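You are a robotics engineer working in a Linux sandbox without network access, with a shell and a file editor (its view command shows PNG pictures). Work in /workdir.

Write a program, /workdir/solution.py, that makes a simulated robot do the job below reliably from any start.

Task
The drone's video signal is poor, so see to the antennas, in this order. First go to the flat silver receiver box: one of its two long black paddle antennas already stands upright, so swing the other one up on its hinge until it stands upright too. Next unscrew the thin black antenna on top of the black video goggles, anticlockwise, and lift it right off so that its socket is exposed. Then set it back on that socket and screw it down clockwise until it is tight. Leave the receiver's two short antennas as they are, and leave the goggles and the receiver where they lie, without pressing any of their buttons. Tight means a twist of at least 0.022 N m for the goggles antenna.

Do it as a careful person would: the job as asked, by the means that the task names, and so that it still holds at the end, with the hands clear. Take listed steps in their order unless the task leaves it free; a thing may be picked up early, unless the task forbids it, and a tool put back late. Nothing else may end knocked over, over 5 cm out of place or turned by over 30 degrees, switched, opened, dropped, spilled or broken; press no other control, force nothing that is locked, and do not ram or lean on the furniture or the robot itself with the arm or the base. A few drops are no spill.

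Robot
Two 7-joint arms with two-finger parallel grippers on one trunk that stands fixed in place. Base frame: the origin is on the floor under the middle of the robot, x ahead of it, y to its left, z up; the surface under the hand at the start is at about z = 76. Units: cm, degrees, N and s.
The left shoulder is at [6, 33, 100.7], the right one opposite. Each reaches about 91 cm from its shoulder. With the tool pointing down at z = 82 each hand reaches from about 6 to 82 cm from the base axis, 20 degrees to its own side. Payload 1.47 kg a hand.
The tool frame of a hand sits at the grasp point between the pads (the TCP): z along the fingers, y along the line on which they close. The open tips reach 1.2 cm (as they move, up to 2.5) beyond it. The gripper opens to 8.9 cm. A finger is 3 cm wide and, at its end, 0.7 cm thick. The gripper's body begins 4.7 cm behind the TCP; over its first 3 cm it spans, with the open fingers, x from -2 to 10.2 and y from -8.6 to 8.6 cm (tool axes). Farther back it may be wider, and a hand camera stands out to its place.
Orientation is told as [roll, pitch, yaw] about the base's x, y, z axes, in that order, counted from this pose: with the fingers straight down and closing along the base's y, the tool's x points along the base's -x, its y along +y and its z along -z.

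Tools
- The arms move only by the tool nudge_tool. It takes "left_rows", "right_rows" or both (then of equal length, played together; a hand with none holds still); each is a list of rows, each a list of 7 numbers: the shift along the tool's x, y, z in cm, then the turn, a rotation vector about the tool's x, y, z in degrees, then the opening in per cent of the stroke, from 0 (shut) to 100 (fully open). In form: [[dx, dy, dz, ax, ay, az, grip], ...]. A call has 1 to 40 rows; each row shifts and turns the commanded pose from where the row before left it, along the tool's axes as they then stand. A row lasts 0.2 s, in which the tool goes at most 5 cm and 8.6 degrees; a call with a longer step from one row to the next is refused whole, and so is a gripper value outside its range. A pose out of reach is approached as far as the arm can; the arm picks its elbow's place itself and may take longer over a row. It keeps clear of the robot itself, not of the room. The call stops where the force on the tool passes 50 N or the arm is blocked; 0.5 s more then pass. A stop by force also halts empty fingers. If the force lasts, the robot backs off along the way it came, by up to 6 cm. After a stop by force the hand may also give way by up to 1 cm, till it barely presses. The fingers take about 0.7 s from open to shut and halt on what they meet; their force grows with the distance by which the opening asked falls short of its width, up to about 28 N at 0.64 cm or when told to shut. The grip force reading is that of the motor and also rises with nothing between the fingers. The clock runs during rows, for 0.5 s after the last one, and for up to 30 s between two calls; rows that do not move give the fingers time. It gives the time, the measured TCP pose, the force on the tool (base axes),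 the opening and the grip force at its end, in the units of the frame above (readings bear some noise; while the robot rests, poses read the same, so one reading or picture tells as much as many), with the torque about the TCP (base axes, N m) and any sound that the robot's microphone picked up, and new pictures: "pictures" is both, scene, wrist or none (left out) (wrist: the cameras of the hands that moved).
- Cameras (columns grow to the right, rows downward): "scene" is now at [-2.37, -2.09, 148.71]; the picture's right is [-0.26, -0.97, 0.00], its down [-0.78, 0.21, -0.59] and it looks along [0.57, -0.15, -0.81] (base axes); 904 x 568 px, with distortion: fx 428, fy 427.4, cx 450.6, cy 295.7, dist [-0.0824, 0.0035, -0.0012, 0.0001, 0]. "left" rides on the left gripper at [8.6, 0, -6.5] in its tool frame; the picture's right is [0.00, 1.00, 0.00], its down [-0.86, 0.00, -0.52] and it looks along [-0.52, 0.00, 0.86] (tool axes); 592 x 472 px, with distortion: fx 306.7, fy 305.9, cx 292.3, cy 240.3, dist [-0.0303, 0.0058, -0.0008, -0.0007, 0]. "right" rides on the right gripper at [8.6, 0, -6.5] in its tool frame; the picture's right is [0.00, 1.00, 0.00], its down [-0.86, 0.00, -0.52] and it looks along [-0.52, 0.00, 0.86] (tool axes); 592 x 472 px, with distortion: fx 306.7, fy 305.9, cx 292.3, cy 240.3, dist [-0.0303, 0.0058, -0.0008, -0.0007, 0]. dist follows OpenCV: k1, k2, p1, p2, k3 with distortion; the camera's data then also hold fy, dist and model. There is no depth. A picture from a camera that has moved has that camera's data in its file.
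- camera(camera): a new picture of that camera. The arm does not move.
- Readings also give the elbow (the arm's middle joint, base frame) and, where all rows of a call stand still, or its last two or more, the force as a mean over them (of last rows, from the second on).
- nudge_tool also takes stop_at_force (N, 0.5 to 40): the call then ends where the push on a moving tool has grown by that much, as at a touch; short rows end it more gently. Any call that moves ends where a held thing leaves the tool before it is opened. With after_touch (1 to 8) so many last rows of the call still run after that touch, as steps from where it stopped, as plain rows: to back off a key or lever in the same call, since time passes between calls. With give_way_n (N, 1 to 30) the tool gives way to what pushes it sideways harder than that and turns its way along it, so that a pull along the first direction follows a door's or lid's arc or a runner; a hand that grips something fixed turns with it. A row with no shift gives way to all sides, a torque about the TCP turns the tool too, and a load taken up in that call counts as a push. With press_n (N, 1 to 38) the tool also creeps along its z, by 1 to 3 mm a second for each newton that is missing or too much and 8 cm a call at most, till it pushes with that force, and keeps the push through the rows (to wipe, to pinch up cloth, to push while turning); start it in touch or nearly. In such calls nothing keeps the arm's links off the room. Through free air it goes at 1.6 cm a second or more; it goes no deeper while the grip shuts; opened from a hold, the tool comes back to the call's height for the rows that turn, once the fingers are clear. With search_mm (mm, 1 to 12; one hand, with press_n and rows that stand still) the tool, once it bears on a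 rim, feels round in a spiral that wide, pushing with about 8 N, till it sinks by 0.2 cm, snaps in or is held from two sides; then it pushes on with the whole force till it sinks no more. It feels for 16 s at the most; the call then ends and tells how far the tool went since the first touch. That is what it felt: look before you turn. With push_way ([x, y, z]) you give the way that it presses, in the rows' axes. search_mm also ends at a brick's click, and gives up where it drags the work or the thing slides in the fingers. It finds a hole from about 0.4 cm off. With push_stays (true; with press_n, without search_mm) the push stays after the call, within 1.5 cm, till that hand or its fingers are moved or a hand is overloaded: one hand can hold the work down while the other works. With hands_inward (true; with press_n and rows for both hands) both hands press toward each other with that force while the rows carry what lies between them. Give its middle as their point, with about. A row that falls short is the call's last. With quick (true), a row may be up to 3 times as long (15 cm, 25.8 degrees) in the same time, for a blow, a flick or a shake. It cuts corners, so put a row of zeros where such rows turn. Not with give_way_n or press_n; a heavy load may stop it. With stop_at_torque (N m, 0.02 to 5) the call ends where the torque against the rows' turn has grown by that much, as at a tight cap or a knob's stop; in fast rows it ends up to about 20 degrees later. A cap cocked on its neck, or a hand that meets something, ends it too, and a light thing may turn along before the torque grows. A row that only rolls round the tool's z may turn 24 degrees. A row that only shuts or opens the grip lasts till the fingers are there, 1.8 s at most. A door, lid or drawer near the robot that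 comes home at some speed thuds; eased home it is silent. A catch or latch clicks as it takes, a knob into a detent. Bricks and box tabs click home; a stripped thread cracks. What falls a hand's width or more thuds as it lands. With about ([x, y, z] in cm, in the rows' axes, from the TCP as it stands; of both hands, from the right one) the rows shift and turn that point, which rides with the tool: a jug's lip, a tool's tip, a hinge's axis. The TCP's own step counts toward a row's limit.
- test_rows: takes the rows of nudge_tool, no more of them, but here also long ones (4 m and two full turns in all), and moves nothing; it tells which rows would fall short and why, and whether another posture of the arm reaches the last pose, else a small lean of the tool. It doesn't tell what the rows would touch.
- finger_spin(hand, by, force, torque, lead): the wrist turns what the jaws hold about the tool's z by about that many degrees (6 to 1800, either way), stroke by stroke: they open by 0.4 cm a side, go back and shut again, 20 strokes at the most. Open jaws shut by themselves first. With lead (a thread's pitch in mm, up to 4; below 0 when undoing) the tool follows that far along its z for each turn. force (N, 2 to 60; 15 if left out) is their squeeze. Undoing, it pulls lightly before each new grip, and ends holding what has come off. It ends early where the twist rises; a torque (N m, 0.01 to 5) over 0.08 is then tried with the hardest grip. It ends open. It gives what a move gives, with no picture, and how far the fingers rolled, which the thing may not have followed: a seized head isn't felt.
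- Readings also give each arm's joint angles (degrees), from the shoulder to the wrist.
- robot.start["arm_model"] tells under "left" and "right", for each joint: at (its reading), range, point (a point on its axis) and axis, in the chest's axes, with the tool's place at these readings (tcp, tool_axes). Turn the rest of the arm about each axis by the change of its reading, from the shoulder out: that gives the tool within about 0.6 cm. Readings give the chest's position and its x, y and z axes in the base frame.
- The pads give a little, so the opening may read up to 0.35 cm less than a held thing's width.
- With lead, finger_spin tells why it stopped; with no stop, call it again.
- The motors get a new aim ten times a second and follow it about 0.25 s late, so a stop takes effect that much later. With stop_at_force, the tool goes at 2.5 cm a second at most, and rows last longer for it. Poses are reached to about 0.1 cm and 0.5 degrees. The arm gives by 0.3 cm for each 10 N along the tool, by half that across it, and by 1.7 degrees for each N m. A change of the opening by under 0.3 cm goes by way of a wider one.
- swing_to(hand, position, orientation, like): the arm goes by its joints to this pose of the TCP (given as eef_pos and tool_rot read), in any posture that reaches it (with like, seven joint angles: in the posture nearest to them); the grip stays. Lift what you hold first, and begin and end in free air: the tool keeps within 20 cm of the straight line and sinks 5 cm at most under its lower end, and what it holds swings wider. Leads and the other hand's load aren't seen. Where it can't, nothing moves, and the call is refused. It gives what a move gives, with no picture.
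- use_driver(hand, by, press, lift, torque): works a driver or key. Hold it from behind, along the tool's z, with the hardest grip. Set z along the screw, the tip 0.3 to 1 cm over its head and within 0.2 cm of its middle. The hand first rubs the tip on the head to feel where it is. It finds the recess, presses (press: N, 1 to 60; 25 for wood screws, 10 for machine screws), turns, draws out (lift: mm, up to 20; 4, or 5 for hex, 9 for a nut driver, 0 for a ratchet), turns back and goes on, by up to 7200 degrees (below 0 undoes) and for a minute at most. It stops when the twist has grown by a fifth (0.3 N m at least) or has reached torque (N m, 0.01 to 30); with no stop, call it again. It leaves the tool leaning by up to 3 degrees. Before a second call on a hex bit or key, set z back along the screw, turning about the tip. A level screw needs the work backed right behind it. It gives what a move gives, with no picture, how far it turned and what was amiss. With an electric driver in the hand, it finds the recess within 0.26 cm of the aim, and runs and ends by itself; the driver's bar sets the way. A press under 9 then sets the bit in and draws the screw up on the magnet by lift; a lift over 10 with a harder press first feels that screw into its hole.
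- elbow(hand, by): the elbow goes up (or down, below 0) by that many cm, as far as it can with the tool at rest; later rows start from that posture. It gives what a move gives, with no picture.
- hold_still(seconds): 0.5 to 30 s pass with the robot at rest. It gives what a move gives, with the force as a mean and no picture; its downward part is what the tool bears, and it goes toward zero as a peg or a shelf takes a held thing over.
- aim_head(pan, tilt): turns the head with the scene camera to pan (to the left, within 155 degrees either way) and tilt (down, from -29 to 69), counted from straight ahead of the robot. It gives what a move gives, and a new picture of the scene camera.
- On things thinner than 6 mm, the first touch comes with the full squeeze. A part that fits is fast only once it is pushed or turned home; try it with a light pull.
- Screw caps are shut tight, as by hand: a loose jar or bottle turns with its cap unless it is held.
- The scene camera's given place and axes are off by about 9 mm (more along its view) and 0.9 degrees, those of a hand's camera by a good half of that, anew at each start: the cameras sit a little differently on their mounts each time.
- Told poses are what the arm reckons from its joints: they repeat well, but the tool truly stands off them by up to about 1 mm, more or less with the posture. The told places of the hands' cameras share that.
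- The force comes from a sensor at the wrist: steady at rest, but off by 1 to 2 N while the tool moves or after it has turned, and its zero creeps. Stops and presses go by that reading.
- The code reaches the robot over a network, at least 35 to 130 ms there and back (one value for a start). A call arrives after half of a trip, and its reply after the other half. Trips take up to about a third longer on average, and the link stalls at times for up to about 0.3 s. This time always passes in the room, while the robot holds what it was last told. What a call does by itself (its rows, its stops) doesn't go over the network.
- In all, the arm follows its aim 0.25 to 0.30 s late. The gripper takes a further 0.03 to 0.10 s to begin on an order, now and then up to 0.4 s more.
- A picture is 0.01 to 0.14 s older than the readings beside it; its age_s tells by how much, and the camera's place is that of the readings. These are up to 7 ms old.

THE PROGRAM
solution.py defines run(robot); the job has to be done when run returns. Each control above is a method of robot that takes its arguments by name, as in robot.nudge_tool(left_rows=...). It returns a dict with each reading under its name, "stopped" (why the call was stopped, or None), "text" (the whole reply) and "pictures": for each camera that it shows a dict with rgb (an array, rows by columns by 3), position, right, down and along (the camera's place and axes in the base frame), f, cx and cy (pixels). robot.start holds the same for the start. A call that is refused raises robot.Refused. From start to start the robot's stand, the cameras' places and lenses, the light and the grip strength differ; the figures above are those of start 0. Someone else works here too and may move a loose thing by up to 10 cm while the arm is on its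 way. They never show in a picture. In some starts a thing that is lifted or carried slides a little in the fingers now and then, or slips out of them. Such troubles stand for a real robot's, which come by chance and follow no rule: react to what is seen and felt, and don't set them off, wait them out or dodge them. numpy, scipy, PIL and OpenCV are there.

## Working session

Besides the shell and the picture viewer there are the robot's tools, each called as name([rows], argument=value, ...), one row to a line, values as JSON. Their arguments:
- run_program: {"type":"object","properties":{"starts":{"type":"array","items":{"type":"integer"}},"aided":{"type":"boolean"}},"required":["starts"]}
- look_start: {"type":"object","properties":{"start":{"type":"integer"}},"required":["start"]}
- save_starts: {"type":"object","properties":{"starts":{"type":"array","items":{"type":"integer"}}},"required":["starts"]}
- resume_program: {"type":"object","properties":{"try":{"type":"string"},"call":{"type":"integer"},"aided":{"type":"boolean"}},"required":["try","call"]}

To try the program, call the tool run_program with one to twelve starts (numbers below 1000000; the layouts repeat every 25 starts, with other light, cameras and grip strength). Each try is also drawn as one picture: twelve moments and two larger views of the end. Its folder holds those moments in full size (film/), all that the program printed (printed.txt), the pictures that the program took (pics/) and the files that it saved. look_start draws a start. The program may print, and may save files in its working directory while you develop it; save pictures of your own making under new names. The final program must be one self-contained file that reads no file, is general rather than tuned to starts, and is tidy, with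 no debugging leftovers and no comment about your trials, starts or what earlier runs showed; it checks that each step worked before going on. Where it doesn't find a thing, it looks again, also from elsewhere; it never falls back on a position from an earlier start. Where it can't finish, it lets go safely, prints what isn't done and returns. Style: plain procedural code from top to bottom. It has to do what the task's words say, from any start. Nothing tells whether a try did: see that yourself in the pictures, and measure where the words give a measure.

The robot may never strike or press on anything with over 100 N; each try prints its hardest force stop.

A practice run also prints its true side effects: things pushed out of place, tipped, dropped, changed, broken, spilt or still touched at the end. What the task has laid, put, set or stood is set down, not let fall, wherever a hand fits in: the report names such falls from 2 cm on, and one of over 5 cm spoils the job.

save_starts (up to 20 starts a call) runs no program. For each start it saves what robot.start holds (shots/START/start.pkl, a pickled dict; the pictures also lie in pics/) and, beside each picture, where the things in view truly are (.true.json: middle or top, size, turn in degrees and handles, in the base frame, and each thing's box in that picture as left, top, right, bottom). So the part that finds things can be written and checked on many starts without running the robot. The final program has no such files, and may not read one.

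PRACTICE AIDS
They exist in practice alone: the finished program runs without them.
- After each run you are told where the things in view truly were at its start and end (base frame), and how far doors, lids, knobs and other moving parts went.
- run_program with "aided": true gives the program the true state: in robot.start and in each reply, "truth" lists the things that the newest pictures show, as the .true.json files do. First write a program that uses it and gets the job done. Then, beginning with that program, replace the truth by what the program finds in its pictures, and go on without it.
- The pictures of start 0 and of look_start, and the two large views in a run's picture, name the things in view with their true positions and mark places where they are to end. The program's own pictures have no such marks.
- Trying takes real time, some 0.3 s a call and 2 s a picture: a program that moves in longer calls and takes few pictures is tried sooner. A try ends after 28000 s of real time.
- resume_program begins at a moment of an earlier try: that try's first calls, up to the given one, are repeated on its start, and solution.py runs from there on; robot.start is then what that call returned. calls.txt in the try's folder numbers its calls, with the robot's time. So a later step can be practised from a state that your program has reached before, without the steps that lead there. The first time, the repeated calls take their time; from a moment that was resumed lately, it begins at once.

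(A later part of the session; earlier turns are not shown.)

run_program(starts=[27,28,29,30,31,32])

```text
start 27: the program ran to its end; ended at 355 s after 250 calls; force stops 0; side effects: none; picture: runs/020_start27/film.png
truly, at the start (base frame, cm): first receiver paddle antenna middle [63.6, 26.1, 78.7], turned to 13.7 degrees (shut 14.0, open 90.0); video goggles middle [48.1, -32.3, 80.3], turned -79.0 degrees; goggles antenna middle [54.1, -26.6, 88.5], turned -79.0 degrees; goggles search button middle [53.4, -25.5, 84.3], slid to -0.0 (shut 0.0, open 0.1); front right motor middle [68.7, -27.3, 97.0], turned to -0.0 degrees (shut 0.0, open 360.0); goggles band down button middle [55.3, -34.2, 84.2], slid to -0.0 (shut 0.0, open 0.1); goggles channel down button middle [55.6, -35.7, 84.2], slid to -0.0 (shut 0.0, open 0.1); goggles top strap middle [37.6, -34.0, 80.2], its own corners [[39.8, -34.6, 84.3], [39.7, -32.2, 84.3], [34.7, -33.6, 76.3], [35.2, -35.9, 76.3]], 61% lying open; camera record button middle [65.9, -2.3, 90.6], slid to -0.0 (shut 0.0, open 0.1); first goggles side strap middle [34.6, -26.2, 77.7], its own corners [[40.1, -25.1, 79.5], [38.8, -25.2, 81.6], [30.7, -31.9, 76.3], [33.1, -31.9, 76.3]], 59% lying open; action camera middle [68.1, -4.3, 90.1], turned -90.0 degrees; transmitter power button middle [68.2, -23.3, 81.7], slid to -0.0 (shut 0.0, open 0.1); transmitter bind button middle [68.6, -22.0, 81.7], slid to -0.0 (shut 0.0, open 0.1); transmitter beeper button middle [69.0, -20.7, 81.7], slid to -0.0 (shut 0.0, open 0.1); transmitter calibrate button middle [69.4, -19.3, 81.7], slid to -0.0 (shut 0.0, open 0.1); goggles head pad middle [32.7, -34.9, 76.3], turned -87.0 degrees
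truly, at the end (base frame, cm): first receiver paddle antenna middle [61.5, 19.7, 83.7], turned to 88.7 degrees (shut 14.0, open 90.0); video goggles middle [48.3, -31.8, 80.3], turned -80.0 degrees; goggles antenna middle [53.4, -26.0, 88.5], turned 44.0 degrees; goggles top strap middle [37.8, -33.5, 80.2], its own corners [[40.0, -34.0, 84.3], [39.9, -31.6, 84.3], [34.8, -33.2, 76.3], [35.4, -35.5, 76.3]], 60% lying open; goggles search button middle [53.6, -25.1, 84.3], slid to -0.0 (shut 0.0, open 0.1); goggles power button middle [54.3, -28.5, 84.2], slid to -0.0 (shut 0.0, open 0.1); goggles channel up button middle [54.6, -29.6, 84.2], slid to -0.0 (shut 0.0, open 0.1); first goggles side strap middle [34.7, -26.1, 77.7], its own corners [[40.4, -24.5, 79.5], [39.1, -24.5, 81.6], [30.7, -31.8, 76.3], [33.1, -31.7, 76.3]], 60% lying open; goggles head pad middle [32.9, -34.7, 76.3], turned -83.0 degrees; front right motor middle [68.7, -27.3, 97.0], turned to -0.0 degrees (shut 0.0, open 360.0); second goggles side strap middle [37.9, -41.9, 77.4], its own corners [[42.1, -42.1, 81.5], [43.5, -41.1, 79.8], [33.9, -37.4, 76.3], [31.6, -38.1, 76.3]], 77% lying open; front left motor middle [68.7, 18.7, 97.0], turned to -0.0 degrees (shut 0.0, open 360.0); first receiver stub antenna middle [56.8, 21.4, 77.2], turned to -0.0 degrees (shut 0.0, open 90.0); second receiver paddle antenna middle [62.7, 16.5, 83.9], turned to 90.0 degrees (shut 13.0, open 90.0); video receiver middle [55.9, 15.3, 77.0], turned -68.0 degrees; transmitter power button middle [68.2, -23.3, 81.7], slid to -0.0 (shut 0.0, open 0.1)
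truly, parts that move: first receiver paddle antenna turns from 14 (shut) to 90 (open) degrees: 13.7 at the start, 13.7 to 89 on the way, 88.7 at the end; goggles search button slides from 0 (shut) to 1 (open) mm: -0 at the start, -0 to -0 on the way, -0 at the end; front right motor turns from 0 (shut) to 360 (open) degrees: -0 at the start, -0 to -0 on the way, -0 at the end; goggles band down button slides from 0 (shut) to 1 (open) mm: -0 at the start, -0 to -0 on the way, -0 at the end; goggles channel down button slides from 0 (shut) to 1 (open) mm: -0 at the start, -0 to -0 on the way, -0 at the end; camera record button slides from 0 (shut) to 1 (open) mm: -0 at the start, -0 to -0 on the way, -0 at the end; transmitter power button slides from 0 (shut) to 1 (open) mm: -0 at the start, -0 to -0 on the way, -0 at the end; transmitter bind button slides from 0 (shut) to 1 (open) mm: -0 at the start, -0 to -0 on the way, -0 at the end
The antenna is tight at 0.048 N m.

start 28: the program ran to its end; ended at 349 s after 249 calls; force stops 0; side effects: none; picture: runs/020_start28/film.png
truly, at the start (base frame, cm): first receiver paddle antenna middle [68.6, 26.1, 78.7], turned to 13.7 degrees (shut 14.0, open 90.0); video goggles middle [53.1, -32.3, 80.3], turned -79.0 degrees; goggles antenna middle [59.1, -26.6, 88.5], turned -79.0 degrees; goggles search button middle [58.4, -25.5, 84.3], slid to -0.0 (shut 0.0, open 0.1); first goggles side strap middle [39.6, -26.2, 77.7], its own corners [[45.1, -25.1, 79.5], [43.8, -25.2, 81.6], [35.7, -31.9, 76.3], [38.1, -31.9, 76.3]], 59% lying open; goggles power button middle [59.1, -28.8, 84.2], slid to -0.0 (shut 0.0, open 0.1); goggles top strap middle [42.6, -34.0, 80.2], its own corners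 [[44.8, -34.6, 84.3], [44.7, -32.2, 84.3], [39.7, -33.6, 76.3], [40.2, -35.9, 76.3]], 61% lying open; first receiver stub antenna middle [61.7, 21.8, 77.2], turned to -0.0 degrees (shut 0.0, open 90.0); second receiver paddle antenna middle [67.7, 17.0, 83.9], turned to 90.0 degrees (shut 13.0, open 90.0); video receiver middle [61.0, 15.6, 77.0], turned -66.0 degrees; front left motor middle [73.7, 18.7, 97.0], turned to -0.0 degrees (shut 0.0, open 360.0); goggles head pad middle [37.7, -34.9, 76.3], turned -87.0 degrees; receiver power switch middle [57.9, 10.0, 77.1], slid to 0.0 (shut 0.0, open 0.7); camera power button middle [73.1, -7.7, 90.6], slid to -0.0 (shut 0.0, open 0.1); camera record button middle [70.9, -2.3, 90.6], slid to -0.0 (shut 0.0, open 0.1); second receiver stub antenna middle [66.2, 12.1, 77.2], turned to -0.0 degrees (shut 0.0, open 90.0)
truly, at the end (base frame, cm): first receiver paddle antenna middle [66.3, 19.7, 83.7], turned to 89.4 degrees (shut 14.0, open 90.0); video goggles middle [53.4, -31.8, 80.3], turned -80.0 degrees; goggles top strap middle [42.8, -33.5, 80.2], its own corners [[45.0, -34.0, 84.3], [45.0, -31.6, 84.3], [39.8, -33.2, 76.4], [40.4, -35.6, 76.4]], 62% lying open; goggles antenna middle [58.5, -26.1, 88.5], turned 46.0 degrees; first goggles side strap middle [39.8, -26.1, 77.7], its own corners [[45.5, -24.6, 79.5], [44.2, -24.6, 81.6], [35.7, -31.8, 76.3], [38.1, -31.7, 76.4]], 60% lying open; goggles head pad middle [37.9, -34.7, 76.4], turned -83.0 degrees; second goggles side strap middle [42.9, -42.0, 77.4], its own corners [[47.2, -42.1, 81.5], [48.5, -41.2, 79.8], [38.9, -37.4, 76.3], [36.6, -38.1, 76.3]], 76% lying open; front right motor middle [73.7, -27.3, 97.0], turned to -0.0 degrees (shut 0.0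, open 360.0); front left motor middle [73.7, 18.7, 97.0], turned to -0.0 degrees (shut 0.0, open 360.0); first receiver stub antenna middle [61.7, 21.4, 77.2], turned to -0.0 degrees (shut 0.0, open 90.0); second receiver paddle antenna middle [67.7, 16.6, 83.9], turned to 90.0 degrees (shut 13.0, open 90.0); video receiver middle [60.9, 15.3, 77.0], turned -67.0 degrees; transmitter power button middle [73.2, -23.3, 81.7], slid to -0.0 (shut 0.0, open 0.1); transmitter bind button middle [73.6, -22.0, 81.7], slid to -0.0 (shut 0.0, open 0.1)
truly, parts that move: first receiver paddle antenna turns from 14 (shut) to 90 (open) degrees: 13.7 at the start, 13.7 to 89.4 on the way, 89.4 at the end; goggles search button slides from 0 (shut) to 1 (open) mm: -0 at the start, -0 to -0 on the way, -0 at the end; goggles power button slides from 0 (shut) to 1 (open) mm: -0 at the start, -0 to -0 on the way, -0 at the end; first receiver stub antenna turns from 0 (shut) to 90 (open) degrees: -0 at the start, -0 to -0 on the way, -0 at the end; second receiver paddle antenna turns from 13 (shut) to 90 (open) degrees: 90 at the start, 90 to 90 on the way, 90 at the end; front left motor turns from 0 (shut) to 360 (open) degrees: -0 at the start, -0 to -0 on the way, -0 at the end; receiver power switch slides from 0 (shut) to 7 (open) mm: 0 at the start, 0 to 0 on the way, 0 at the end; camera power button slides from 0 (shut) to 1 (open) mm: -0 at the start, -0 to -0 on the way, -0 at the end
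The antenna is tight at 0.040 N m.

start 29: the program ran to its end; ended at 365 s after 255 calls; force stops 0; side effects: none; picture: runs/020_start29/film.png
truly, at the start (base frame, cm): first receiver paddle antenna middle [63.6, 31.1, 78.7], turned to 13.7 degrees (shut 14.0, open 90.0); video goggles middle [48.1, -27.3, 80.3], turned -79.0 degrees; front left motor middle [68.7, 23.7, 97.0], turned to -0.0 degrees (shut 0.0, open 360.0); goggles antenna middle [54.1, -21.6, 88.5], turned -79.0 degrees; second receiver paddle antenna middle [62.7, 22.0, 83.9], turned to 90.0 degrees (shut 13.0, open 90.0); goggles search button middle [53.4, -20.5, 84.3], slid to -0.0 (shut 0.0, open 0.1); goggles power button middle [54.1, -23.8, 84.2], slid to -0.0 (shut 0.0, open 0.1); first receiver stub antenna middle [56.7, 26.8, 77.2], turned to -0.0 degrees (shut 0.0, open 90.0); goggles channel up button middle [54.4, -25.0, 84.2], slid to -0.0 (shut 0.0, open 0.1); video receiver middle [56.0, 20.6, 77.0], turned -66.0 degrees; goggles band up button middle [54.7, -26.1, 84.2], slid to -0.0 (shut 0.0, open 0.1); goggles menu button middle [54.9, -27.2, 84.2], slid to -0.0 (shut 0.0, open 0.1); receiver power switch middle [52.9, 15.0, 77.1], slid to 0.0 (shut 0.0, open 0.7); second receiver stub antenna middle [61.2, 17.1, 77.2], turned to -0.0 degrees (shut 0.0, open 90.0); goggles band down button middle [55.3, -29.2, 84.2], slid to -0.0 (shut 0.0, open 0.1); first goggles side strap middle [34.6, -21.2, 77.7], its own corners [[40.1, -20.1, 79.5], [38.8, -20.2, 81.6], [30.7, -26.9, 76.3], [33.1, -26.9, 76.3]], 59% lying open
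truly, at the end (base frame, cm): first receiver paddle antenna middle [61.4, 24.8, 83.7], turned to 89.1 degrees (shut 14.0, open 90.0); video goggles middle [48.4, -27.0, 80.3], turned -80.0 degrees; goggles antenna middle [53.4, -21.3, 88.5], turned 45.0 degrees; goggles top strap middle [37.7, -28.7, 80.2], its own corners [[40.0, -29.3, 84.3], [40.0, -26.9, 84.3], [34.8, -28.4, 76.3], [35.3, -30.7, 76.3]], 62% lying open; goggles menu button middle [55.1, -27.1, 84.2], slid to -0.0 (shut 0.0, open 0.1); goggles band up button middle [54.9, -26.0, 84.2], slid to -0.0 (shut 0.0, open 0.1); goggles channel up button middle [54.7, -24.8, 84.2], slid to -0.0 (shut 0.0, open 0.1); goggles power button middle [54.4, -23.7, 84.2], slid to -0.0 (shut 0.0, open 0.1); goggles search button middle [53.7, -20.3, 84.3], slid to -0.0 (shut 0.0, open 0.1); second goggles side strap middle [37.8, -37.0, 77.4], its own corners [[42.2, -37.4, 81.5], [43.6, -36.4, 79.8], [33.8, -32.5, 76.3], [31.5, -33.2, 76.3]], 74% lying open; first goggles side strap middle [34.8, -21.2, 77.7], its own corners [[40.4, -19.8, 79.5], [39.2, -19.8, 81.6], [30.7, -26.8, 76.3], [33.1, -26.8, 76.3]], 59% lying open; goggles head pad middle [32.8, -29.8, 76.4], turned -84.0 degrees; front left motor middle [68.7, 23.7, 97.0], turned to -0.0 degrees (shut 0.0, open 360.0); front right motor middle [68.7, -22.3, 97.0], turned to -0.0 degrees (shut 0.0, open 360.0); second receiver paddle antenna middle [62.7, 21.6, 83.9], turned to 90.0 degrees (shut 13.0, open 90.0); first receiver stub antenna middle [56.7, 26.5, 77.2], turned to -0.0 degrees (shut 0.0, open 90.0)
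truly, parts that move: first receiver paddle antenna turns from 14 (shut) to 90 (open) degrees: 13.7 at the start, 13.7 to 89.9 on the way, 89.1 at the end; front left motor turns from 0 (shut) to 360 (open) degrees: -0 at the start, -0 to -0 on the way, -0 at the end; second receiver paddle antenna turns from 13 (shut) to 90 (open) degrees: 90 at the start, 90 to 90 on the way, 90 at the end; goggles search button slides from 0 (shut) to 1 (open) mm: -0 at the start, -0 to -0 on the way, -0 at the end; goggles power button slides from 0 (shut) to 1 (open) mm: -0 at the start, -0 to -0 on the way, -0 at the end; first receiver stub antenna turns from 0 (shut) to 90 (open) degrees: -0 at the start, -0 to -0 on the way, -0 at the end; goggles channel up button slides from 0 (shut) to 1 (open) mm: -0 at the start, -0 to -0 on the way, -0 at the end; goggles band up button slides from 0 (shut) to 1 (open) mm: -0 at the start, -0 to -0 on the way, -0 at the end
The antenna is tight at 0.055 N m.

start 30: the program ran to its end; ended at 351 s after 253 calls; force stops 0; side effects: none; picture: runs/020_start30/film.png
truly, at the start (base frame, cm): first receiver paddle antenna middle [63.6, 26.1, 78.7], turned to 13.7 degrees (shut 14.0, open 90.0); video goggles middle [48.1, -32.3, 80.3], turned -79.0 degrees; goggles antenna middle [54.1, -26.6, 88.5], turned -79.0 degrees; goggles search button middle [53.4, -25.5, 84.3], slid to -0.0 (shut 0.0, open 0.1); front left motor middle [68.7, 18.7, 97.0], turned to -0.0 degrees (shut 0.0, open 360.0); goggles power button middle [54.1, -28.8, 84.2], slid to -0.0 (shut 0.0, open 0.1); second receiver paddle antenna middle [62.7, 17.0, 83.9], turned to 90.0 degrees (shut 13.0, open 90.0); goggles channel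 up button middle [54.4, -30.0, 84.2], slid to -0.0 (shut 0.0, open 0.1); first receiver stub antenna middle [56.7, 21.8, 77.2], turned to -0.0 degrees (shut 0.0, open 90.0); goggles menu button middle [54.9, -32.2, 84.2], slid to -0.0 (shut 0.0, open 0.1); video receiver middle [56.0, 15.6, 77.0], turned -66.0 degrees; first goggles side strap middle [34.6, -26.2, 77.7], its own corners [[40.1, -25.1, 79.5], [38.8, -25.2, 81.6], [30.7, -31.9, 76.3], [33.1, -31.9, 76.3]], 59% lying open; goggles top strap middle [37.6, -34.0, 80.2], its own corners [[39.8, -34.6, 84.3], [39.7, -32.2, 84.3], [34.7, -33.6, 76.3], [35.2, -35.9, 76.3]], 61% lying open; goggles band down button middle [55.3, -34.2, 84.2], slid to -0.0 (shut 0.0, open 0.1); goggles channel down button middle [55.6, -35.7, 84.2], slid to -0.0 (shut 0.0, open 0.1); front right motor middle [68.7, -27.3, 97.0], turned to -0.0 degrees (shut 0.0, open 360.0)
truly, at the end (base frame, cm): first receiver paddle antenna middle [61.4, 19.7, 83.7], turned to 88.8 degrees (shut 14.0, open 90.0); video goggles middle [48.3, -31.9, 80.3], turned -79.0 degrees; goggles antenna middle [53.3, -26.1, 88.5], turned 43.0 degrees; goggles top strap middle [37.7, -33.7, 80.2], its own corners [[40.0, -34.2, 84.3], [39.9, -31.8, 84.3], [34.8, -33.4, 76.3], [35.3, -35.7, 76.3]], 60% lying open; goggles search button middle [53.6, -25.2, 84.3], slid to -0.0 (shut 0.0, open 0.1); goggles power button middle [54.3, -28.5, 84.3], slid to -0.0 (shut 0.0, open 0.1); goggles channel up button middle [54.6, -29.7, 84.2], slid to -0.0 (shut 0.0, open 0.1); first goggles side strap middle [34.7, -26.1, 77.7], its own corners [[40.3, -24.8, 79.5], [39.0, -24.8, 81.6], [30.7, -31.9, 76.3], [33.1, -31.8, 76.3]], 60% lying open; goggles head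 pad middle [32.8, -34.8, 76.3], turned -84.0 degrees; front right motor middle [68.7, -27.3, 97.0], turned to -0.0 degrees (shut 0.0, open 360.0); second goggles side strap middle [37.7, -42.0, 77.4], its own corners [[42.2, -42.4, 81.5], [43.6, -41.4, 79.8], [33.7, -37.6, 76.3], [31.4, -38.2, 76.3]], 74% lying open; front left motor middle [68.7, 18.7, 97.0], turned to -0.0 degrees (shut 0.0, open 360.0); second receiver paddle antenna middle [62.7, 16.5, 83.9], turned to 90.0 degrees (shut 13.0, open 90.0); first receiver stub antenna middle [56.7, 21.4, 77.2], turned to -0.0 degrees (shut 0.0, open 90.0); video receiver middle [55.9, 15.3, 77.0], turned -68.0 degrees; transmitter power button middle [68.2, -23.3, 81.7], slid to -0.0 (shut 0.0, open 0.1)
truly, parts that move: first receiver paddle antenna turns from 14 (shut) to 90 (open) degrees: 13.7 at the start, 13.7 to 88.8 on the way, 88.8 at the end; goggles search button slides from 0 (shut) to 1 (open) mm: -0 at the start, -0 to -0 on the way, -0 at the end; front left motor turns from 0 (shut) to 360 (open) degrees: -0 at the start, -0 to -0 on the way, -0 at the end; goggles power button slides from 0 (shut) to 1 (open) mm: -0 at the start, -0 to -0 on the way, -0 at the end; second receiver paddle antenna turns from 13 (shut) to 90 (open) degrees: 90 at the start, 90 to 90 on the way, 90 at the end; goggles channel up button slides from 0 (shut) to 1 (open) mm: -0 at the start, -0 to -0 on the way, -0 at the end; first receiver stub antenna turns from 0 (shut) to 90 (open) degrees: -0 at the start, -0 to -0 on the way, -0 at the end; goggles menu button slides from 0 (shut) to 1 (open) mm: -0 at the start, -0 to -0 on the way, -0 at the end
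The antenna is tight at 0.054 N m.

start 31: the program ran to its end; ended at 347 s after 248 calls; force stops 0; side effects: none; picture: runs/020_start31/film.png
truly, at the start (base frame, cm): first receiver paddle antenna middle [68.6, 26.1, 78.7], turned to 13.7 degrees (shut 14.0, open 90.0); video goggles middle [53.1, -32.3, 80.3], turned -79.0 degrees; goggles antenna middle [59.1, -26.6, 88.5], turned -79.0 degrees; goggles search button middle [58.4, -25.4, 84.3], slid to -0.0 (shut 0.0, open 0.1); first goggles side strap middle [39.7, -26.2, 77.7], its own corners [[45.1, -25.1, 79.5], [43.8, -25.2, 81.6], [35.7, -31.9, 76.3], [38.1, -31.9, 76.3]], 59% lying open; goggles top strap middle [42.6, -34.0, 80.2], its own corners [[44.8, -34.6, 84.3], [44.7, -32.2, 84.3], [39.7, -33.6, 76.3], [40.2, -35.9, 76.3]], 61% lying open; goggles menu button middle [59.9, -32.2, 84.2], slid to -0.0 (shut 0.0, open 0.1); camera record button middle [70.9, -2.3, 90.6], slid to -0.0 (shut 0.0, open 0.1); camera power button middle [73.1, -7.7, 90.6], slid to -0.0 (shut 0.0, open 0.1); goggles band down button middle [60.3, -34.2, 84.2], slid to -0.0 (shut 0.0, open 0.1); action camera middle [73.1, -4.3, 90.1], turned -90.0 degrees; goggles channel down button middle [60.6, -35.7, 84.2], slid to -0.0 (shut 0.0, open 0.1); goggles head pad middle [37.7, -34.9, 76.3], turned -87.0 degrees; receiver power switch middle [57.9, 10.0, 77.1], slid to 0.0 (shut 0.0, open 0.7); transmitter beeper button middle [74.0, -20.6, 81.7], slid to -0.0 (shut 0.0, open 0.1); transmitter bind button middle [73.6, -22.0, 81.7], slid to -0.0 (shut 0.0, open 0.1)
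truly, at the end (base frame, cm): first receiver paddle antenna middle [66.4, 19.7, 83.7], turned to 89.3 degrees (shut 14.0, open 90.0); video goggles middle [53.4, -31.9, 80.3], turned -80.0 degrees; goggles top strap middle [42.8, -33.5, 80.2], its own corners [[45.0, -34.1, 84.3], [45.0, -31.7, 84.3], [39.8, -33.2, 76.4], [40.4, -35.6, 76.4]], 62% lying open; goggles antenna middle [58.5, -26.1, 88.5], turned 45.0 degrees; first goggles side strap middle [39.8, -26.1, 77.7], its own corners [[45.5, -24.6, 79.5], [44.2, -24.6, 81.6], [35.7, -31.8, 76.3], [38.1, -31.7, 76.3]], 60% lying open; goggles head pad middle [37.9, -34.7, 76.4], turned -83.0 degrees; second goggles side strap middle [42.9, -42.0, 77.4], its own corners [[47.2, -42.2, 81.5], [48.6, -41.2, 79.8], [38.9, -37.4, 76.3], [36.6, -38.1, 76.3]], 76% lying open; front right motor middle [73.7, -27.3, 97.0], turned to -0.0 degrees (shut 0.0, open 360.0); front left motor middle [73.7, 18.7, 97.0], turned to -0.0 degrees (shut 0.0, open 360.0); first receiver stub antenna middle [61.7, 21.4, 77.2], turned to -0.0 degrees (shut 0.0, open 90.0); second receiver paddle antenna middle [67.7, 16.5, 83.9], turned to 90.0 degrees (shut 13.0, open 90.0); video receiver middle [60.9, 15.3, 77.0], turned -67.0 degrees; transmitter power button middle [73.2, -23.3, 81.7], slid to -0.0 (shut 0.0, open 0.1); transmitter bind button middle [73.6, -22.0, 81.7], slid to -0.0 (shut 0.0, open 0.1)
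truly, parts that move: first receiver paddle antenna turns from 14 (shut) to 90 (open) degrees: 13.7 at the start, 13.7 to 89.3 on the way, 89.3 at the end; goggles search button slides from 0 (shut) to 1 (open) mm: -0 at the start, -0 to -0 on the way, -0 at the end; goggles menu button slides from 0 (shut) to 1 (open) mm: -0 at the start, -0 to -0 on the way, -0 at the end; camera record button slides from 0 (shut) to 1 (open) mm: -0 at the start, -0 to -0 on the way, -0 at the end; camera power button slides from 0 (shut) to 1 (open) mm: -0 at the start, -0 to -0 on the way, -0 at the end; goggles band down button slides from 0 (shut) to 1 (open) mm: -0 at the start, -0 to -0 on the way, -0 at the end; goggles channel down button slides from 0 (shut) to 1 (open) mm: -0 at the start, -0 to -0 on the way, -0 at the end; receiver power switch slides from 0 (shut) to 7 (open) mm: 0 at the start, 0 to 0 on the way, 0 at the end
The antenna is tight at 0.052 N m.

start 32: the program ran to its end; ended at 356 s after 252 calls; force stops 0; side effects: none; picture: runs/020_start32/film.png
truly, at the start (base frame, cm): first receiver paddle antenna middle [63.6, 31.1, 78.7], turned to 13.7 degrees (shut 14.0, open 90.0); video goggles middle [48.1, -27.3, 80.3], turned -79.0 degrees; goggles antenna middle [54.1, -21.6, 88.5], turned -79.0 degrees; goggles search button middle [53.4, -20.5, 84.3], slid to -0.0 (shut 0.0, open 0.1); goggles power button middle [54.1, -23.8, 84.2], slid to -0.0 (shut 0.0, open 0.1); goggles channel up button middle [54.4, -25.0, 84.2], slid to -0.0 (shut 0.0, open 0.1); goggles band up button middle [54.7, -26.1, 84.2], slid to -0.0 (shut 0.0, open 0.1); goggles menu button middle [54.9, -27.2, 84.2], slid to -0.0 (shut 0.0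, open 0.1); goggles band down button middle [55.3, -29.2, 84.2], slid to -0.0 (shut 0.0, open 0.1); front right motor middle [68.7, -22.3, 97.0], turned to -0.0 degrees (shut 0.0, open 360.0); goggles channel down button middle [55.6, -30.7, 84.2], slid to -0.0 (shut 0.0, open 0.1); first goggles side strap middle [34.6, -21.2, 77.7], its own corners [[40.1, -20.1, 79.5], [38.8, -20.2, 81.6], [30.7, -26.9, 76.3], [33.1, -26.9, 76.3]], 59% lying open; goggles top strap middle [37.6, -29.0, 80.2], its own corners [[39.8, -29.6, 84.3], [39.7, -27.2, 84.3], [34.7, -28.6, 76.3], [35.2, -30.9, 76.3]], 61% lying open; camera power button middle [68.1, -2.7, 90.6], slid to -0.0 (shut 0.0, open 0.1); front left motor middle [68.7, 23.7, 97.0], turned to -0.0 degrees (shut 0.0, open 360.0); camera record button middle [65.9, 2.7, 90.6], slid to -0.0 (shut 0.0, open 0.1)
truly, at the end (base frame, cm): first receiver paddle antenna middle [61.5, 24.7, 83.7], turned to 89.1 degrees (shut 14.0, open 90.0); video goggles middle [48.2, -26.9, 80.3], turned -79.0 degrees; goggles antenna middle [53.2, -21.1, 88.5], turned 44.0 degrees; goggles top strap middle [37.6, -28.8, 80.2], its own corners [[39.9, -29.3, 84.3], [39.8, -26.9, 84.3], [34.7, -28.5, 76.3], [35.3, -30.8, 76.3]], 62% lying open; goggles menu button middle [55.0, -26.9, 84.2], slid to -0.0 (shut 0.0, open 0.1); goggles band up button middle [54.8, -25.8, 84.2], slid to -0.0 (shut 0.0, open 0.1); goggles channel up button middle [54.5, -24.6, 84.2], slid to -0.0 (shut 0.0, open 0.1); goggles power button middle [54.2, -23.5, 84.2], slid to -0.0 (shut 0.0, open 0.1); goggles search button middle [53.5, -20.1, 84.3], slid to -0.0 (shut 0.0, open 0.1); second goggles side strap middle [37.6, -37.0, 77.4], its own corners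 [[42.2, -37.4, 81.5], [43.6, -36.4, 79.8], [33.6, -32.6, 76.3], [31.3, -33.2, 76.3]], 75% lying open; first goggles side strap middle [34.6, -21.1, 77.7], its own corners [[40.2, -19.8, 79.5], [38.9, -19.8, 81.6], [30.7, -26.9, 76.3], [33.1, -26.9, 76.3]], 61% lying open; goggles head pad middle [32.7, -29.8, 76.3], turned -85.0 degrees; front left motor middle [68.7, 23.7, 97.0], turned to -0.0 degrees (shut 0.0, open 360.0); front right motor middle [68.7, -22.3, 97.0], turned to -0.0 degrees (shut 0.0, open 360.0); second receiver paddle antenna middle [62.7, 21.5, 83.9], turned to 90.0 degrees (shut 13.0, open 90.0); first receiver stub antenna middle [56.8, 26.4, 77.2], turned to -0.0 degrees (shut 0.0, open 90.0)
truly, parts that move: first receiver paddle antenna turns from 14 (shut) to 90 (open) degrees: 13.7 at the start, 13.7 to 89.1 on the way, 89.1 at the end; goggles search button slides from 0 (shut) to 1 (open) mm: -0 at the start, -0 to -0 on the way, -0 at the end; goggles power button slides from 0 (shut) to 1 (open) mm: -0 at the start, -0 to -0 on the way, -0 at the end; goggles channel up button slides from 0 (shut) to 1 (open) mm: -0 at the start, -0 to -0 on the way, -0 at the end; goggles band up button slides from 0 (shut) to 1 (open) mm: -0 at the start, -0 to -0 on the way, -0 at the end; goggles menu button slides from 0 (shut) to 1 (open) mm: -0 at the start, -0 to -0 on the way, -0 at the end; goggles band down button slides from 0 (shut) to 1 (open) mm: -0 at the start, -0 to -0 on the way, -0 at the end; front right motor turns from 0 (shut) to 360 (open) degrees: -0 at the start, -0 to -0 on the way, -0 at the end
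The antenna is tight at 0.055 N m.
```

```bash
cd /workdir && cmp main.py solution.py && wc -l main.py && cat main.py | sed -n 1,420p
```

```text
612 main.py
"""Stands the receiver's lying paddle antenna up, then takes the goggles' antenna off and refits it.

Lengths are in cm and angles in degrees. A pose is (position, 3 x 3 tool axes) in the base frame.
A place is (x, y, yaw) of a thing on the table.
"""
import cv2
import numpy as np
from scipy import ndimage
from scipy.optimize import minimize
from scipy.spatial.transform import Rotation

UP = np.array([0.0, 0.0, 1.0])
TABLE = 76.0
TRAVEL_HEIGHT = TABLE + 32
OPEN, SHUT = 100, 0
CAMERA = np.array([8.6, 0.0, -6.5])
CAMERA_SIGHT = np.array([-0.5174, 0.0, 0.8557])
FINGERTIP = np.array([1.47, 5.14, 1.03])  # outer corner of an open finger, in the tool frame

# A thing is known by a flat pattern of bars (x, y, size in x, size in y) at a height over the table,
# darker (shade -1) or lighter (shade 1) than their surroundings; grain is the scale of its detail.
# The receiver's bars are its short antennas and its paddles' mounts, counted from between the hinges.
RECEIVER = dict(name='receiver', height=1.15, shade=-1, grain=1.6, bars=[
    (-3.2, 5.35, 3.8, 0.85), (-3.2, -5.35, 3.8, 0.85), (-1.2, 1.72, 3.0, 1.25), (-1.2, -1.72, 3.0, 1.25)])
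# The goggles' bars are the words beside their buttons, counted from the antenna's socket.
GOGGLES = dict(name='goggles', height=8.34, shade=1, grain=0.6, bars=[
    (-0.67, 1.35, 0.22, 1.15), (-0.58, -1.25, 0.22, 0.62), (-0.40, -2.07, 0.22, 0.94),
    (-0.35, -3.21, 0.22, 0.58), (-0.29, -4.36, 0.22, 0.94), (-0.31, -5.52, 0.22, 0.76),
    (-0.39, -7.48, 0.22, 0.94), (-0.39, -9.0, 0.22, 0.56)])
GOOD_MATCH = 0.6

# Outlines of the antennas as (distance from the hinge, least radius, greatest radius).
PADDLE = [(d, 0.4, 0.45) for d in (1, 1.5, 2)] + [(d, 0.5, 0.75) for d in np.arange(3.5, 11.5, 0.5)]
WHIP = [(d, 0.42, 0.46) for d in np.arange(0.6, 3.3, 0.2)] + [(d, 0.25, 0.3) for d in np.arange(4.1, 5.8, 0.2)]
HINGE_OFFSET = 1.72
PADDLE_LENGTH = 12.25
HOOK = np.array([0.2, -1.2, 1.6])  # where the paddle's end rides on the back of the shut fingers
WHIP_HINGE = 2.12  # over the goggles' top
WHIP_SLOPE = 75.5
GRIP_HEIGHT = 4.0  # over the goggles' top: the pads reach the barrel and the palm clears the tip
LIFT = 6.0
TIGHT = 0.022


# ---------------------------------------------------------------- geometry

def require(condition, problem):
    if not condition:
        raise RuntimeError(problem)


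def unit(v):
    return v / np.linalg.norm(v, axis=-1, keepdims=True)


def turn(axis, angle):
    return Rotation.from_rotvec(unit(axis) * angle, degrees=True).as_matrix()


def heading(azimuth, elevation=0.0):
    a, e = np.broadcast_arrays(np.radians(azimuth), np.radians(elevation))
    return np.stack([np.cos(a) * np.cos(e), np.sin(a) * np.cos(e), np.sin(e)], -1)


def tool_axes(roll, pitch, yaw):
    return Rotation.from_euler('xyz', [roll, pitch, yaw], degrees=True).as_matrix() * [-1, 1, -1]


def yaw_of(axes):
    return np.degrees(np.arctan2(-axes[0, 1], axes[1, 1])) % 360 - 360


def origin(thing, place):
    return np.array([place[0], place[1], TABLE + thing['height']])


def viewing_pose(target, yaw, pitch, distance):
    axes = tool_axes(0, pitch, np.clip(yaw % 360, 25, 340))
    return target - axes @ (CAMERA + CAMERA_SIGHT * distance), axes


def climb(score, start, steps):
    """The nearest maximum of score and its value."""
    simplex = np.vstack([np.zeros(len(steps)), np.eye(len(steps))])
    best = minimize(lambda v: -score(start + v * steps), simplex[0], method='Nelder-Mead',
                    options=dict(initial_simplex=simplex, xatol=0.02, fatol=1e-4))
    return start + best.x * steps, -best.fun


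# ---------------------------------------------------------------- moving and feeling

def reading(hand, name):
    return np.array(hand['reply'][hand['name'] + '_' + name])


def measured_pose(hand):
    return reading(hand, 'eef_pos'), tool_axes(*reading(hand, 'tool_rot'))


def rows_through(hand, poses, step, angle):
    rows = []
    for (p, axes), (q, next_axes) in zip([hand['goal']] + poses, poses):
        twist = Rotation.from_matrix(axes.T @ next_axes).as_rotvec(degrees=True)
        n = int(np.ceil(max(1, np.linalg.norm(q - p) / step, np.linalg.norm(twist) / angle) - 1e-6))
        for k in range(n):
            now = axes @ Rotation.from_rotvec(twist * k / n, degrees=True).as_matrix()
            rows.append(np.r_[(q - p) @ now / n, twist / n, hand['grip']].tolist())
    return rows


def play(robot, hand, rows, **guards):
    hand['reply'] = robot.nudge_tool(**{hand['name'] + '_rows': rows}, **guards)
    return not hand['reply']['stopped'] and 'out of reach' not in hand['reply']['text']


def move(robot, hand, poses, step=4.0, angle=8.0, **guards):
    """Takes the tool through the poses; False if it was stopped or fell short."""
    rows = rows_through(hand, poses, step, angle)
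    arrived = all(play(robot, hand, rows[i:i + 40], **guards) for i in range(0, len(rows), 40))
    hand['goal'] = poses[-1] if arrived else measured_pose(hand)
    return arrived


def shift(robot, hand, by, **options):
    position, axes = hand['goal']
    return move(robot, hand, [(position + by, axes)], **options)


def travel(robot, hand, pose):
    """Moves through free air, turning the way round that the wrist allows."""
    position, axes = hand['goal']
    halfway = (position + pose[0]) / 2, turn(UP, (yaw_of(pose[1]) - yaw_of(axes)) / 2) @ axes
    move(robot, hand, [halfway, pose])


def rest(robot, hand, rows=3, **guards):
    """Lets the hand settle; returns the upward force and the anticlockwise twist on it."""
    play(robot, hand, [[0, 0, 0, 0, 0, 0, hand['grip']]] * rows, **guards)
    return reading(hand, 'ft_force')[2], reading(hand, 'moment')[2]


def set_grip(robot, hand, grip):
    hand['grip'] = grip
    rest(robot, hand, 5)


def retreat(robot, hand):
    """Raises the hand and draws it back to its own side."""
    position, axes = hand['goal']
    above = np.array([position[0] - 3, position[1], max(position[2], TRAVEL_HEIGHT)])
    move(robot, hand, [(above, axes), (np.array([38.0, 30.0 * hand['side'], TRAVEL_HEIGHT]), axes)])


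def park(robot, hand):
    """Draws the hand back into a posture that leaves the wrist nearly a full clockwise turn."""
    retreat(robot, hand)
    home, posture = hand['goal'][0], [5, -25, 0, 125, 0, 80, 140 * hand['side']]
    hand['reply'] = robot.swing_to(hand=hand['name'], position=home.tolist(), orientation=[0, 0, -40], like=posture)
    hand['goal'] = home, tool_axes(0, 0, -40)


# ---------------------------------------------------------------- hand cameras

def look(robot, hand):
    rest(robot, hand, 1)
    view = dict(robot.camera(camera=hand['name'])['pictures'][hand['name']])
    grey = view['rgb'].mean(2).astype(np.float32)
    view.update(grey=grey, light=np.log(cv2.GaussianBlur(grey, (0, 0), 0.8) + 10),
                pose=measured_pose(hand), mount=hand['mount'])
    return view


def fingertip_corner(grey):
    """The pixel of the outer corner of the finger on the left, or None if its outline isn't clean."""
    left, upper = 50, 265
    patch = ndimage.gaussian_filter(grey[upper:385, left:250], 0.7)
    level = np.percentile(patch, [5, 75]).mean()
    blobs, count = ndimage.label(patch < level)
    finger = blobs == np.bincount(blobs[-1], minlength=count + 2)[1:].argmax() + 1
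    top = (finger.sum(1) >= 8).argmax()
    if not 4 <= top <= 90 or not 14 < finger[top + 3].sum() < 38:
        return None
    rows = top + np.arange(4, 24)
    first = finger[rows].argmax(1)
    if first.min() < 1 or first.max() > 160:
        return None
    side = first - (level - patch[rows, first]) / (patch[rows, first - 1] - patch[rows, first])
    line = np.polyfit(rows, side, 1)
    if np.std(side - np.polyval(line, rows)) > 0.3 or not -0.8 < line[0] < -0.2:
        return None
    columns = int(np.polyval(line, top)) + np.arange(4, 12)
    first = finger[:, columns].argmax(0)
    end = first - (level - patch[first, columns]) / (patch[first - 1, columns] - patch[first, columns])
    return (left + np.polyval(line, end.mean()), upper + end.mean()) if end.std() < 0.4 else None


def fingertip_rays(views):
    """The camera's rays to both fingertips; dark things behind them drop out over several views."""
    grey, lens = np.max([view['grey'] for view in views], 0), views[0]
    left, right = fingertip_corner(grey), fingertip_corner(grey[:, ::-1])
    if left is None or right is None:
        return None
    pixels = np.array([[left], [(grey.shape[1] - 1 - right[0], right[1])]], float)
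    matrix = np.array([[lens['f'], 0, lens['cx']], [0, lens['fy'], lens['cy']], [0, 0, 1]])
    return np.c_[cv2.undistortPoints(pixels, matrix, np.array(lens['dist'], float))[:, 0], [1, 1]]


def set_mount(mount, skew):
    """Places the tool in the camera's frame from the fingertips, which leave two angles (skew) open."""
    left, right = mount['rays']
    normal = np.cross(left, right)
    y = turn(normal, skew[0]) @ unit(np.cross(normal, UP))
    x = turn(y, skew[1]) @ unit(np.cross(y, [0, CAMERA_SIGHT[0], CAMERA_SIGHT[2]]))
    depths = np.linalg.lstsq(np.column_stack([-left, right]), 2 * FINGERTIP[1] * y, rcond=None)[0]
    mount['axes'] = np.column_stack([x, y, np.cross(x, y)])
    mount['eye'] = FINGERTIP - depths[1] * right @ mount['axes']


def calibrate_camera(robot, hand):
    position, views = hand['goal'][0], []
    for pitch, yaw in ((20, -25), (0, -40), (15, -70), (10, -110), (25, -160), (10, -240), (0, -290)):
        move(robot, hand, [(position, tool_axes(0, pitch, yaw))])
        views.append(look(robot, hand))
        hand['mount']['rays'] = fingertip_rays(views)
        if hand['mount']['rays'] is not None:
            set_mount(hand['mount'], (0, 0))
            park(robot, hand)
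            return
    raise RuntimeError(f"the {hand['name']} camera does not show its fingertips")


def eye(view):
    position, axes = view['pose']
    return position + axes @ view['mount']['eye']


def project(view, points):
    local = (points - eye(view)) @ (view['pose'][1] @ view['mount']['axes'].T)
    x, y = np.moveaxis(local[..., :2] / np.maximum(local[..., 2:], 0.1), -1, 0)
    k1, k2, p1, p2, k3 = view['dist']
    r2 = np.minimum(x * x + y * y, 2.0)
    gain = 1 + r2 * (k1 + r2 * (k2 + r2 * k3)) + 2 * (p1 * y + p2 * x)
    return np.stack([view['f'] * (x * gain + p2 * r2) + view['cx'],
                     view['fy'] * (y * gain + p1 * r2) + view['cy']], -1)


def sample(view, image, points, outside=0.0):
    pixels = project(view, points)
    return ndimage.map_coordinates(image, [pixels[..., 1], pixels[..., 0]], order=1, cval=outside)


# ---------------------------------------------------------------- finding things

def stencil(thing, x, y):
    """How much of a bar covers each point of the thing's own frame, and which points are near one."""
    gap = np.min([np.maximum(abs(x - bx) - dx / 2, abs(y - by) - dy / 2) for bx, by, dx, dy in thing['bars']], 0)
    return np.clip(0.5 - 4 * gap / thing['grain'], 0, 1), (gap < 0.45 * thing['grain']) & (x < 0)


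def marks(view, thing, near):
    """The picture reduced to details as narrow and as dark or light as the thing's bars."""
    size = 2 * int(thing['grain'] * view['f'] / np.linalg.norm(near - eye(view))) + 1
    disc = cv2.getStructuringElement(cv2.MORPH_ELLIPSE, (size, size))
    return cv2.morphologyEx(thing['shade'] * view['light'], cv2.MORPH_TOPHAT, disc)


def matcher(views, thing, near):
    """A function that gives, for a place, the correlation of the thing's pattern with the views."""
    x, y = np.mgrid[-11:11:thing['grain'] / 12, -11:11:thing['grain'] / 12]
    ink, used = stencil(thing, x, y)
    points, ink = np.stack([x, y, 0 * x], -1)[used], unit(ink[used] - ink[used].mean())
    images = [marks(view, thing, origin(thing, near)) for view in views]

    def match(place):
        world = points @ turn(UP, place[2]).T + origin(thing, place)
        seen = np.array([sample(view, image, world) for view, image in zip(views, images)])
        return np.mean(seen @ ink / np.sqrt(len(ink) * (seen.var(1) + 0.001)))
    return match


def track(view, thing, place):
    """The thing's place in a view, if it is still close to the given one; else None."""
    match, step = matcher([view], thing, place), thing['grain'] / 3
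    nearby = [place + [i * step, j * step, k] for i in range(-3, 4) for j in range(-3, 4) for k in (-4, 0, 4)]
    place, score = climb(match, max(nearby, key=match), np.array([step / 2, step / 2, 1]))
    return place if score > GOOD_MATCH else None


def search(view, thing, centre):
    """The thing's place within 22 cm of a point, at any yaw; else None."""
    cell = thing['grain'] / 5
    x, y = np.mgrid[-22:22:cell, -22:22:cell]
    ground = origin(thing, centre) + np.stack([x, y, 0 * x], -1)
    plan = sample(view, marks(view, thing, origin(thing, centre)), ground)
    n = int(10 / cell)
    x, y = np.mgrid[-n:n + 1, -n:n + 1] * cell
    candidates = []
    for yaw in range(-180, 180, 3):
        cos, sin, _ = heading(yaw)
        ink, used = stencil(thing, cos * x + sin * y, cos * y - sin * x)
        weight = used / used.sum()
        variance = cv2.filter2D(plan * plan, -1, weight) - cv2.filter2D(plan, -1, weight) ** 2
        score = cv2.filter2D(plan, -1, (ink - ink[used].mean()) * weight) / np.sqrt(variance + 0.003)
        candidates.append((score.max(), *ground.reshape(-1, 3)[score.argmax(), :2], yaw))
    return track(view, thing, np.array(max(candidates)[1:]))


def survey(robot, hand, thing):
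    """Looks over the table from one spot after another until the thing shows."""
    for x, y, yaw in ((58, 22, -40), (52, 32, -25), (55, 10, -25), (58, 25, -130), (55, 48, -40), (50, -8, -40)):
        centre = np.array([x, y * hand['side'], TABLE + thing['height']])
        travel(robot, hand, viewing_pose(centre, yaw, 0, (TRAVEL_HEIGHT - CAMERA[2] - centre[2]) / CAMERA_SIGHT[2]))
        place = search(look(robot, hand), thing, centre)
        if place is not None:
            return place
    raise RuntimeError(f"the {thing['name']} could not be found")


def reconcile(views, thing, place):
    """Trims the camera's mount so that views from several sides agree on the thing's place.

    Returns that place, or None if the thing was moved between them.
    """
    places = [track(view, thing, place) for view in views]
    if any(p is None for p in places) or np.ptp(places, axis=0)[:2].max() > thing['grain']:
        return None
    match, mount = matcher(views, thing, place), views[0]['mount']

    def agreement(guess):
        set_mount(mount, guess[3:])
        return match(guess[:3])
    best, _ = climb(agreement, np.r_[np.mean(places, 0), 0, 0], np.array([0.1, 0.1, 1, 0.7, 0.7]))
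    set_mount(mount, best[3:])
    return best[:3]


def rod_contrast(views, root, way, outline):
    """How much darker than its surroundings (up to 1) a rod looks that runs from root along way."""
    along, least, most = np.transpose(outline)
    points = root[..., None, :] + way[..., None, :] * along[:, None]
    edges = []
    for view in views:
        sight = points - eye(view)
        across = unit(np.cross(way[..., None, :], sight))
        margin = 1.5 * np.linalg.norm(sight, axis=-1) / view['f']
        for side in (across, -across):
            inner = sample(view, view['light'], points + side * (least - margin)[..., None], np.nan)
            outer = sample(view, view['light'], points + side * (most + margin)[..., None], np.nan)
            edges.append(np.nan_to_num(np.tanh(outer - inner)).mean(-1))
    return np.mean(edges, 0)


# ---------------------------------------------------------------- the receiver's paddle

def measure_paddle(views, hinge):
    azimuth, elevation = np.mgrid[-180:180:2.0, 0:91:2.0].reshape(2, -1)
    best = rod_contrast(views, hinge, heading(azimuth, elevation), PADDLE).argmax()
    angles, contrast = climb(lambda a: rod_contrast(views, hinge, heading(*a), PADDLE),
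                             np.array([azimuth[best], elevation[best]]), np.array([3, 1]))
    return dict(hinge=hinge, azimuth=angles[0], elevation=angles[1], way=heading(*angles), contrast=contrast)


def inspect_receiver(robot, hand, place=None):
    """The receiver's place and its two paddles."""
    for _ in range(4):
        if place is None:
            place = survey(robot, hand, RECEIVER)
        views = []
        for bearing, pitch, distance in ((60, 0, 33), (-75, 0, 33), (-50, -25, 30)):
            travel(robot, hand, viewing_pose(origin(RECEIVER, place) + 3 * UP, place[2] + bearing, pitch, distance))
            views.append(look(robot, hand))
        place = reconcile(views[:2], RECEIVER, place)
        if place is not None:
            across = HINGE_OFFSET * heading(place[2] + 90)
            paddles = [measure_paddle(views, origin(RECEIVER, place) + side) for side in (across, -across)]
            if min(paddle['contrast'] for paddle in paddles) > 0.35:
                return place, paddles
    raise RuntimeError("the receiver's paddles could not be made out")


def hook_pose(hinge, azimuth, elevation, lean):
    """The back of the shut fingers under the paddle's end, with the hand leaning along the hinge."""
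    outward, axis = heading(azimuth), heading(azimuth - 90)
    fingers = heading(azimuth - 90, lean - 90)
    slope = np.interp(elevation, [12, 22, 38, 90], [50, 42, 44, 90])
    axes = turn(axis, slope - 90) @ np.column_stack([np.cross(outward, fingers), outward, fingers])
    return hinge + PADDLE_LENGTH * heading(azimuth, elevation) - axes @ HOOK, axes


def swing_up(robot, hand, paddle, azimuth, end):
    """Lifts the paddle by its end along its arc, unless it is no longer where it was seen."""
    hinge, outward = paddle['hinge'], heading(azimuth)
    elevation = np.degrees(np.arctan2(paddle['way'][2], paddle['way'] @ outward))
    first = max(elevation - 4, 11.5)  # any lower, and the fingertips would touch what lies under the paddle
    for lean in (30, 40, 50):
        arc = [hook_pose(hinge, azimuth, e, lean) for e in np.linspace(first, end, 28)]
        position, axes = arc[0]
        way_in = [(position + 3 * outward + 6 * UP, axes), (position + 2 * outward, axes), arc[0]]
        back = 12 * heading(azimuth + 90) + 5 * UP
        approach = [(way_in[0][0] + back, axes), way_in[0]]
        rows = rows_through(hand, approach + arc[::3], 100, 90)
        if 'fall short' not in robot.test_rows(**{hand['name'] + '_rows': rows})['text']:
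            break
    else:
        raise RuntimeError('the paddle is out of reach')
    set_grip(robot, hand, SHUT)
    move(robot, hand, approach)
    offsets = np.arange(-3, 3, 0.1)
    contrast = rod_contrast([look(robot, hand)], hinge + offsets[:, None] * axes[:, 1], paddle['way'], PADDLE)
    in_place = contrast.max() > 0.25 and abs(offsets[contrast.argmax()]) < 0.6
    if in_place and move(robot, hand, way_in[1:], step=0.5, stop_at_force=4):
        move(robot, hand, arc[1:], stop_at_force=6)
        shift(robot, hand, 2 * outward, step=1)
    shift(robot, hand, back)
    set_grip(robot, hand, OPEN)
    park(robot, hand)


def raise_paddle(robot, hand):
    place, paddles = inspect_receiver(robot, hand)
```

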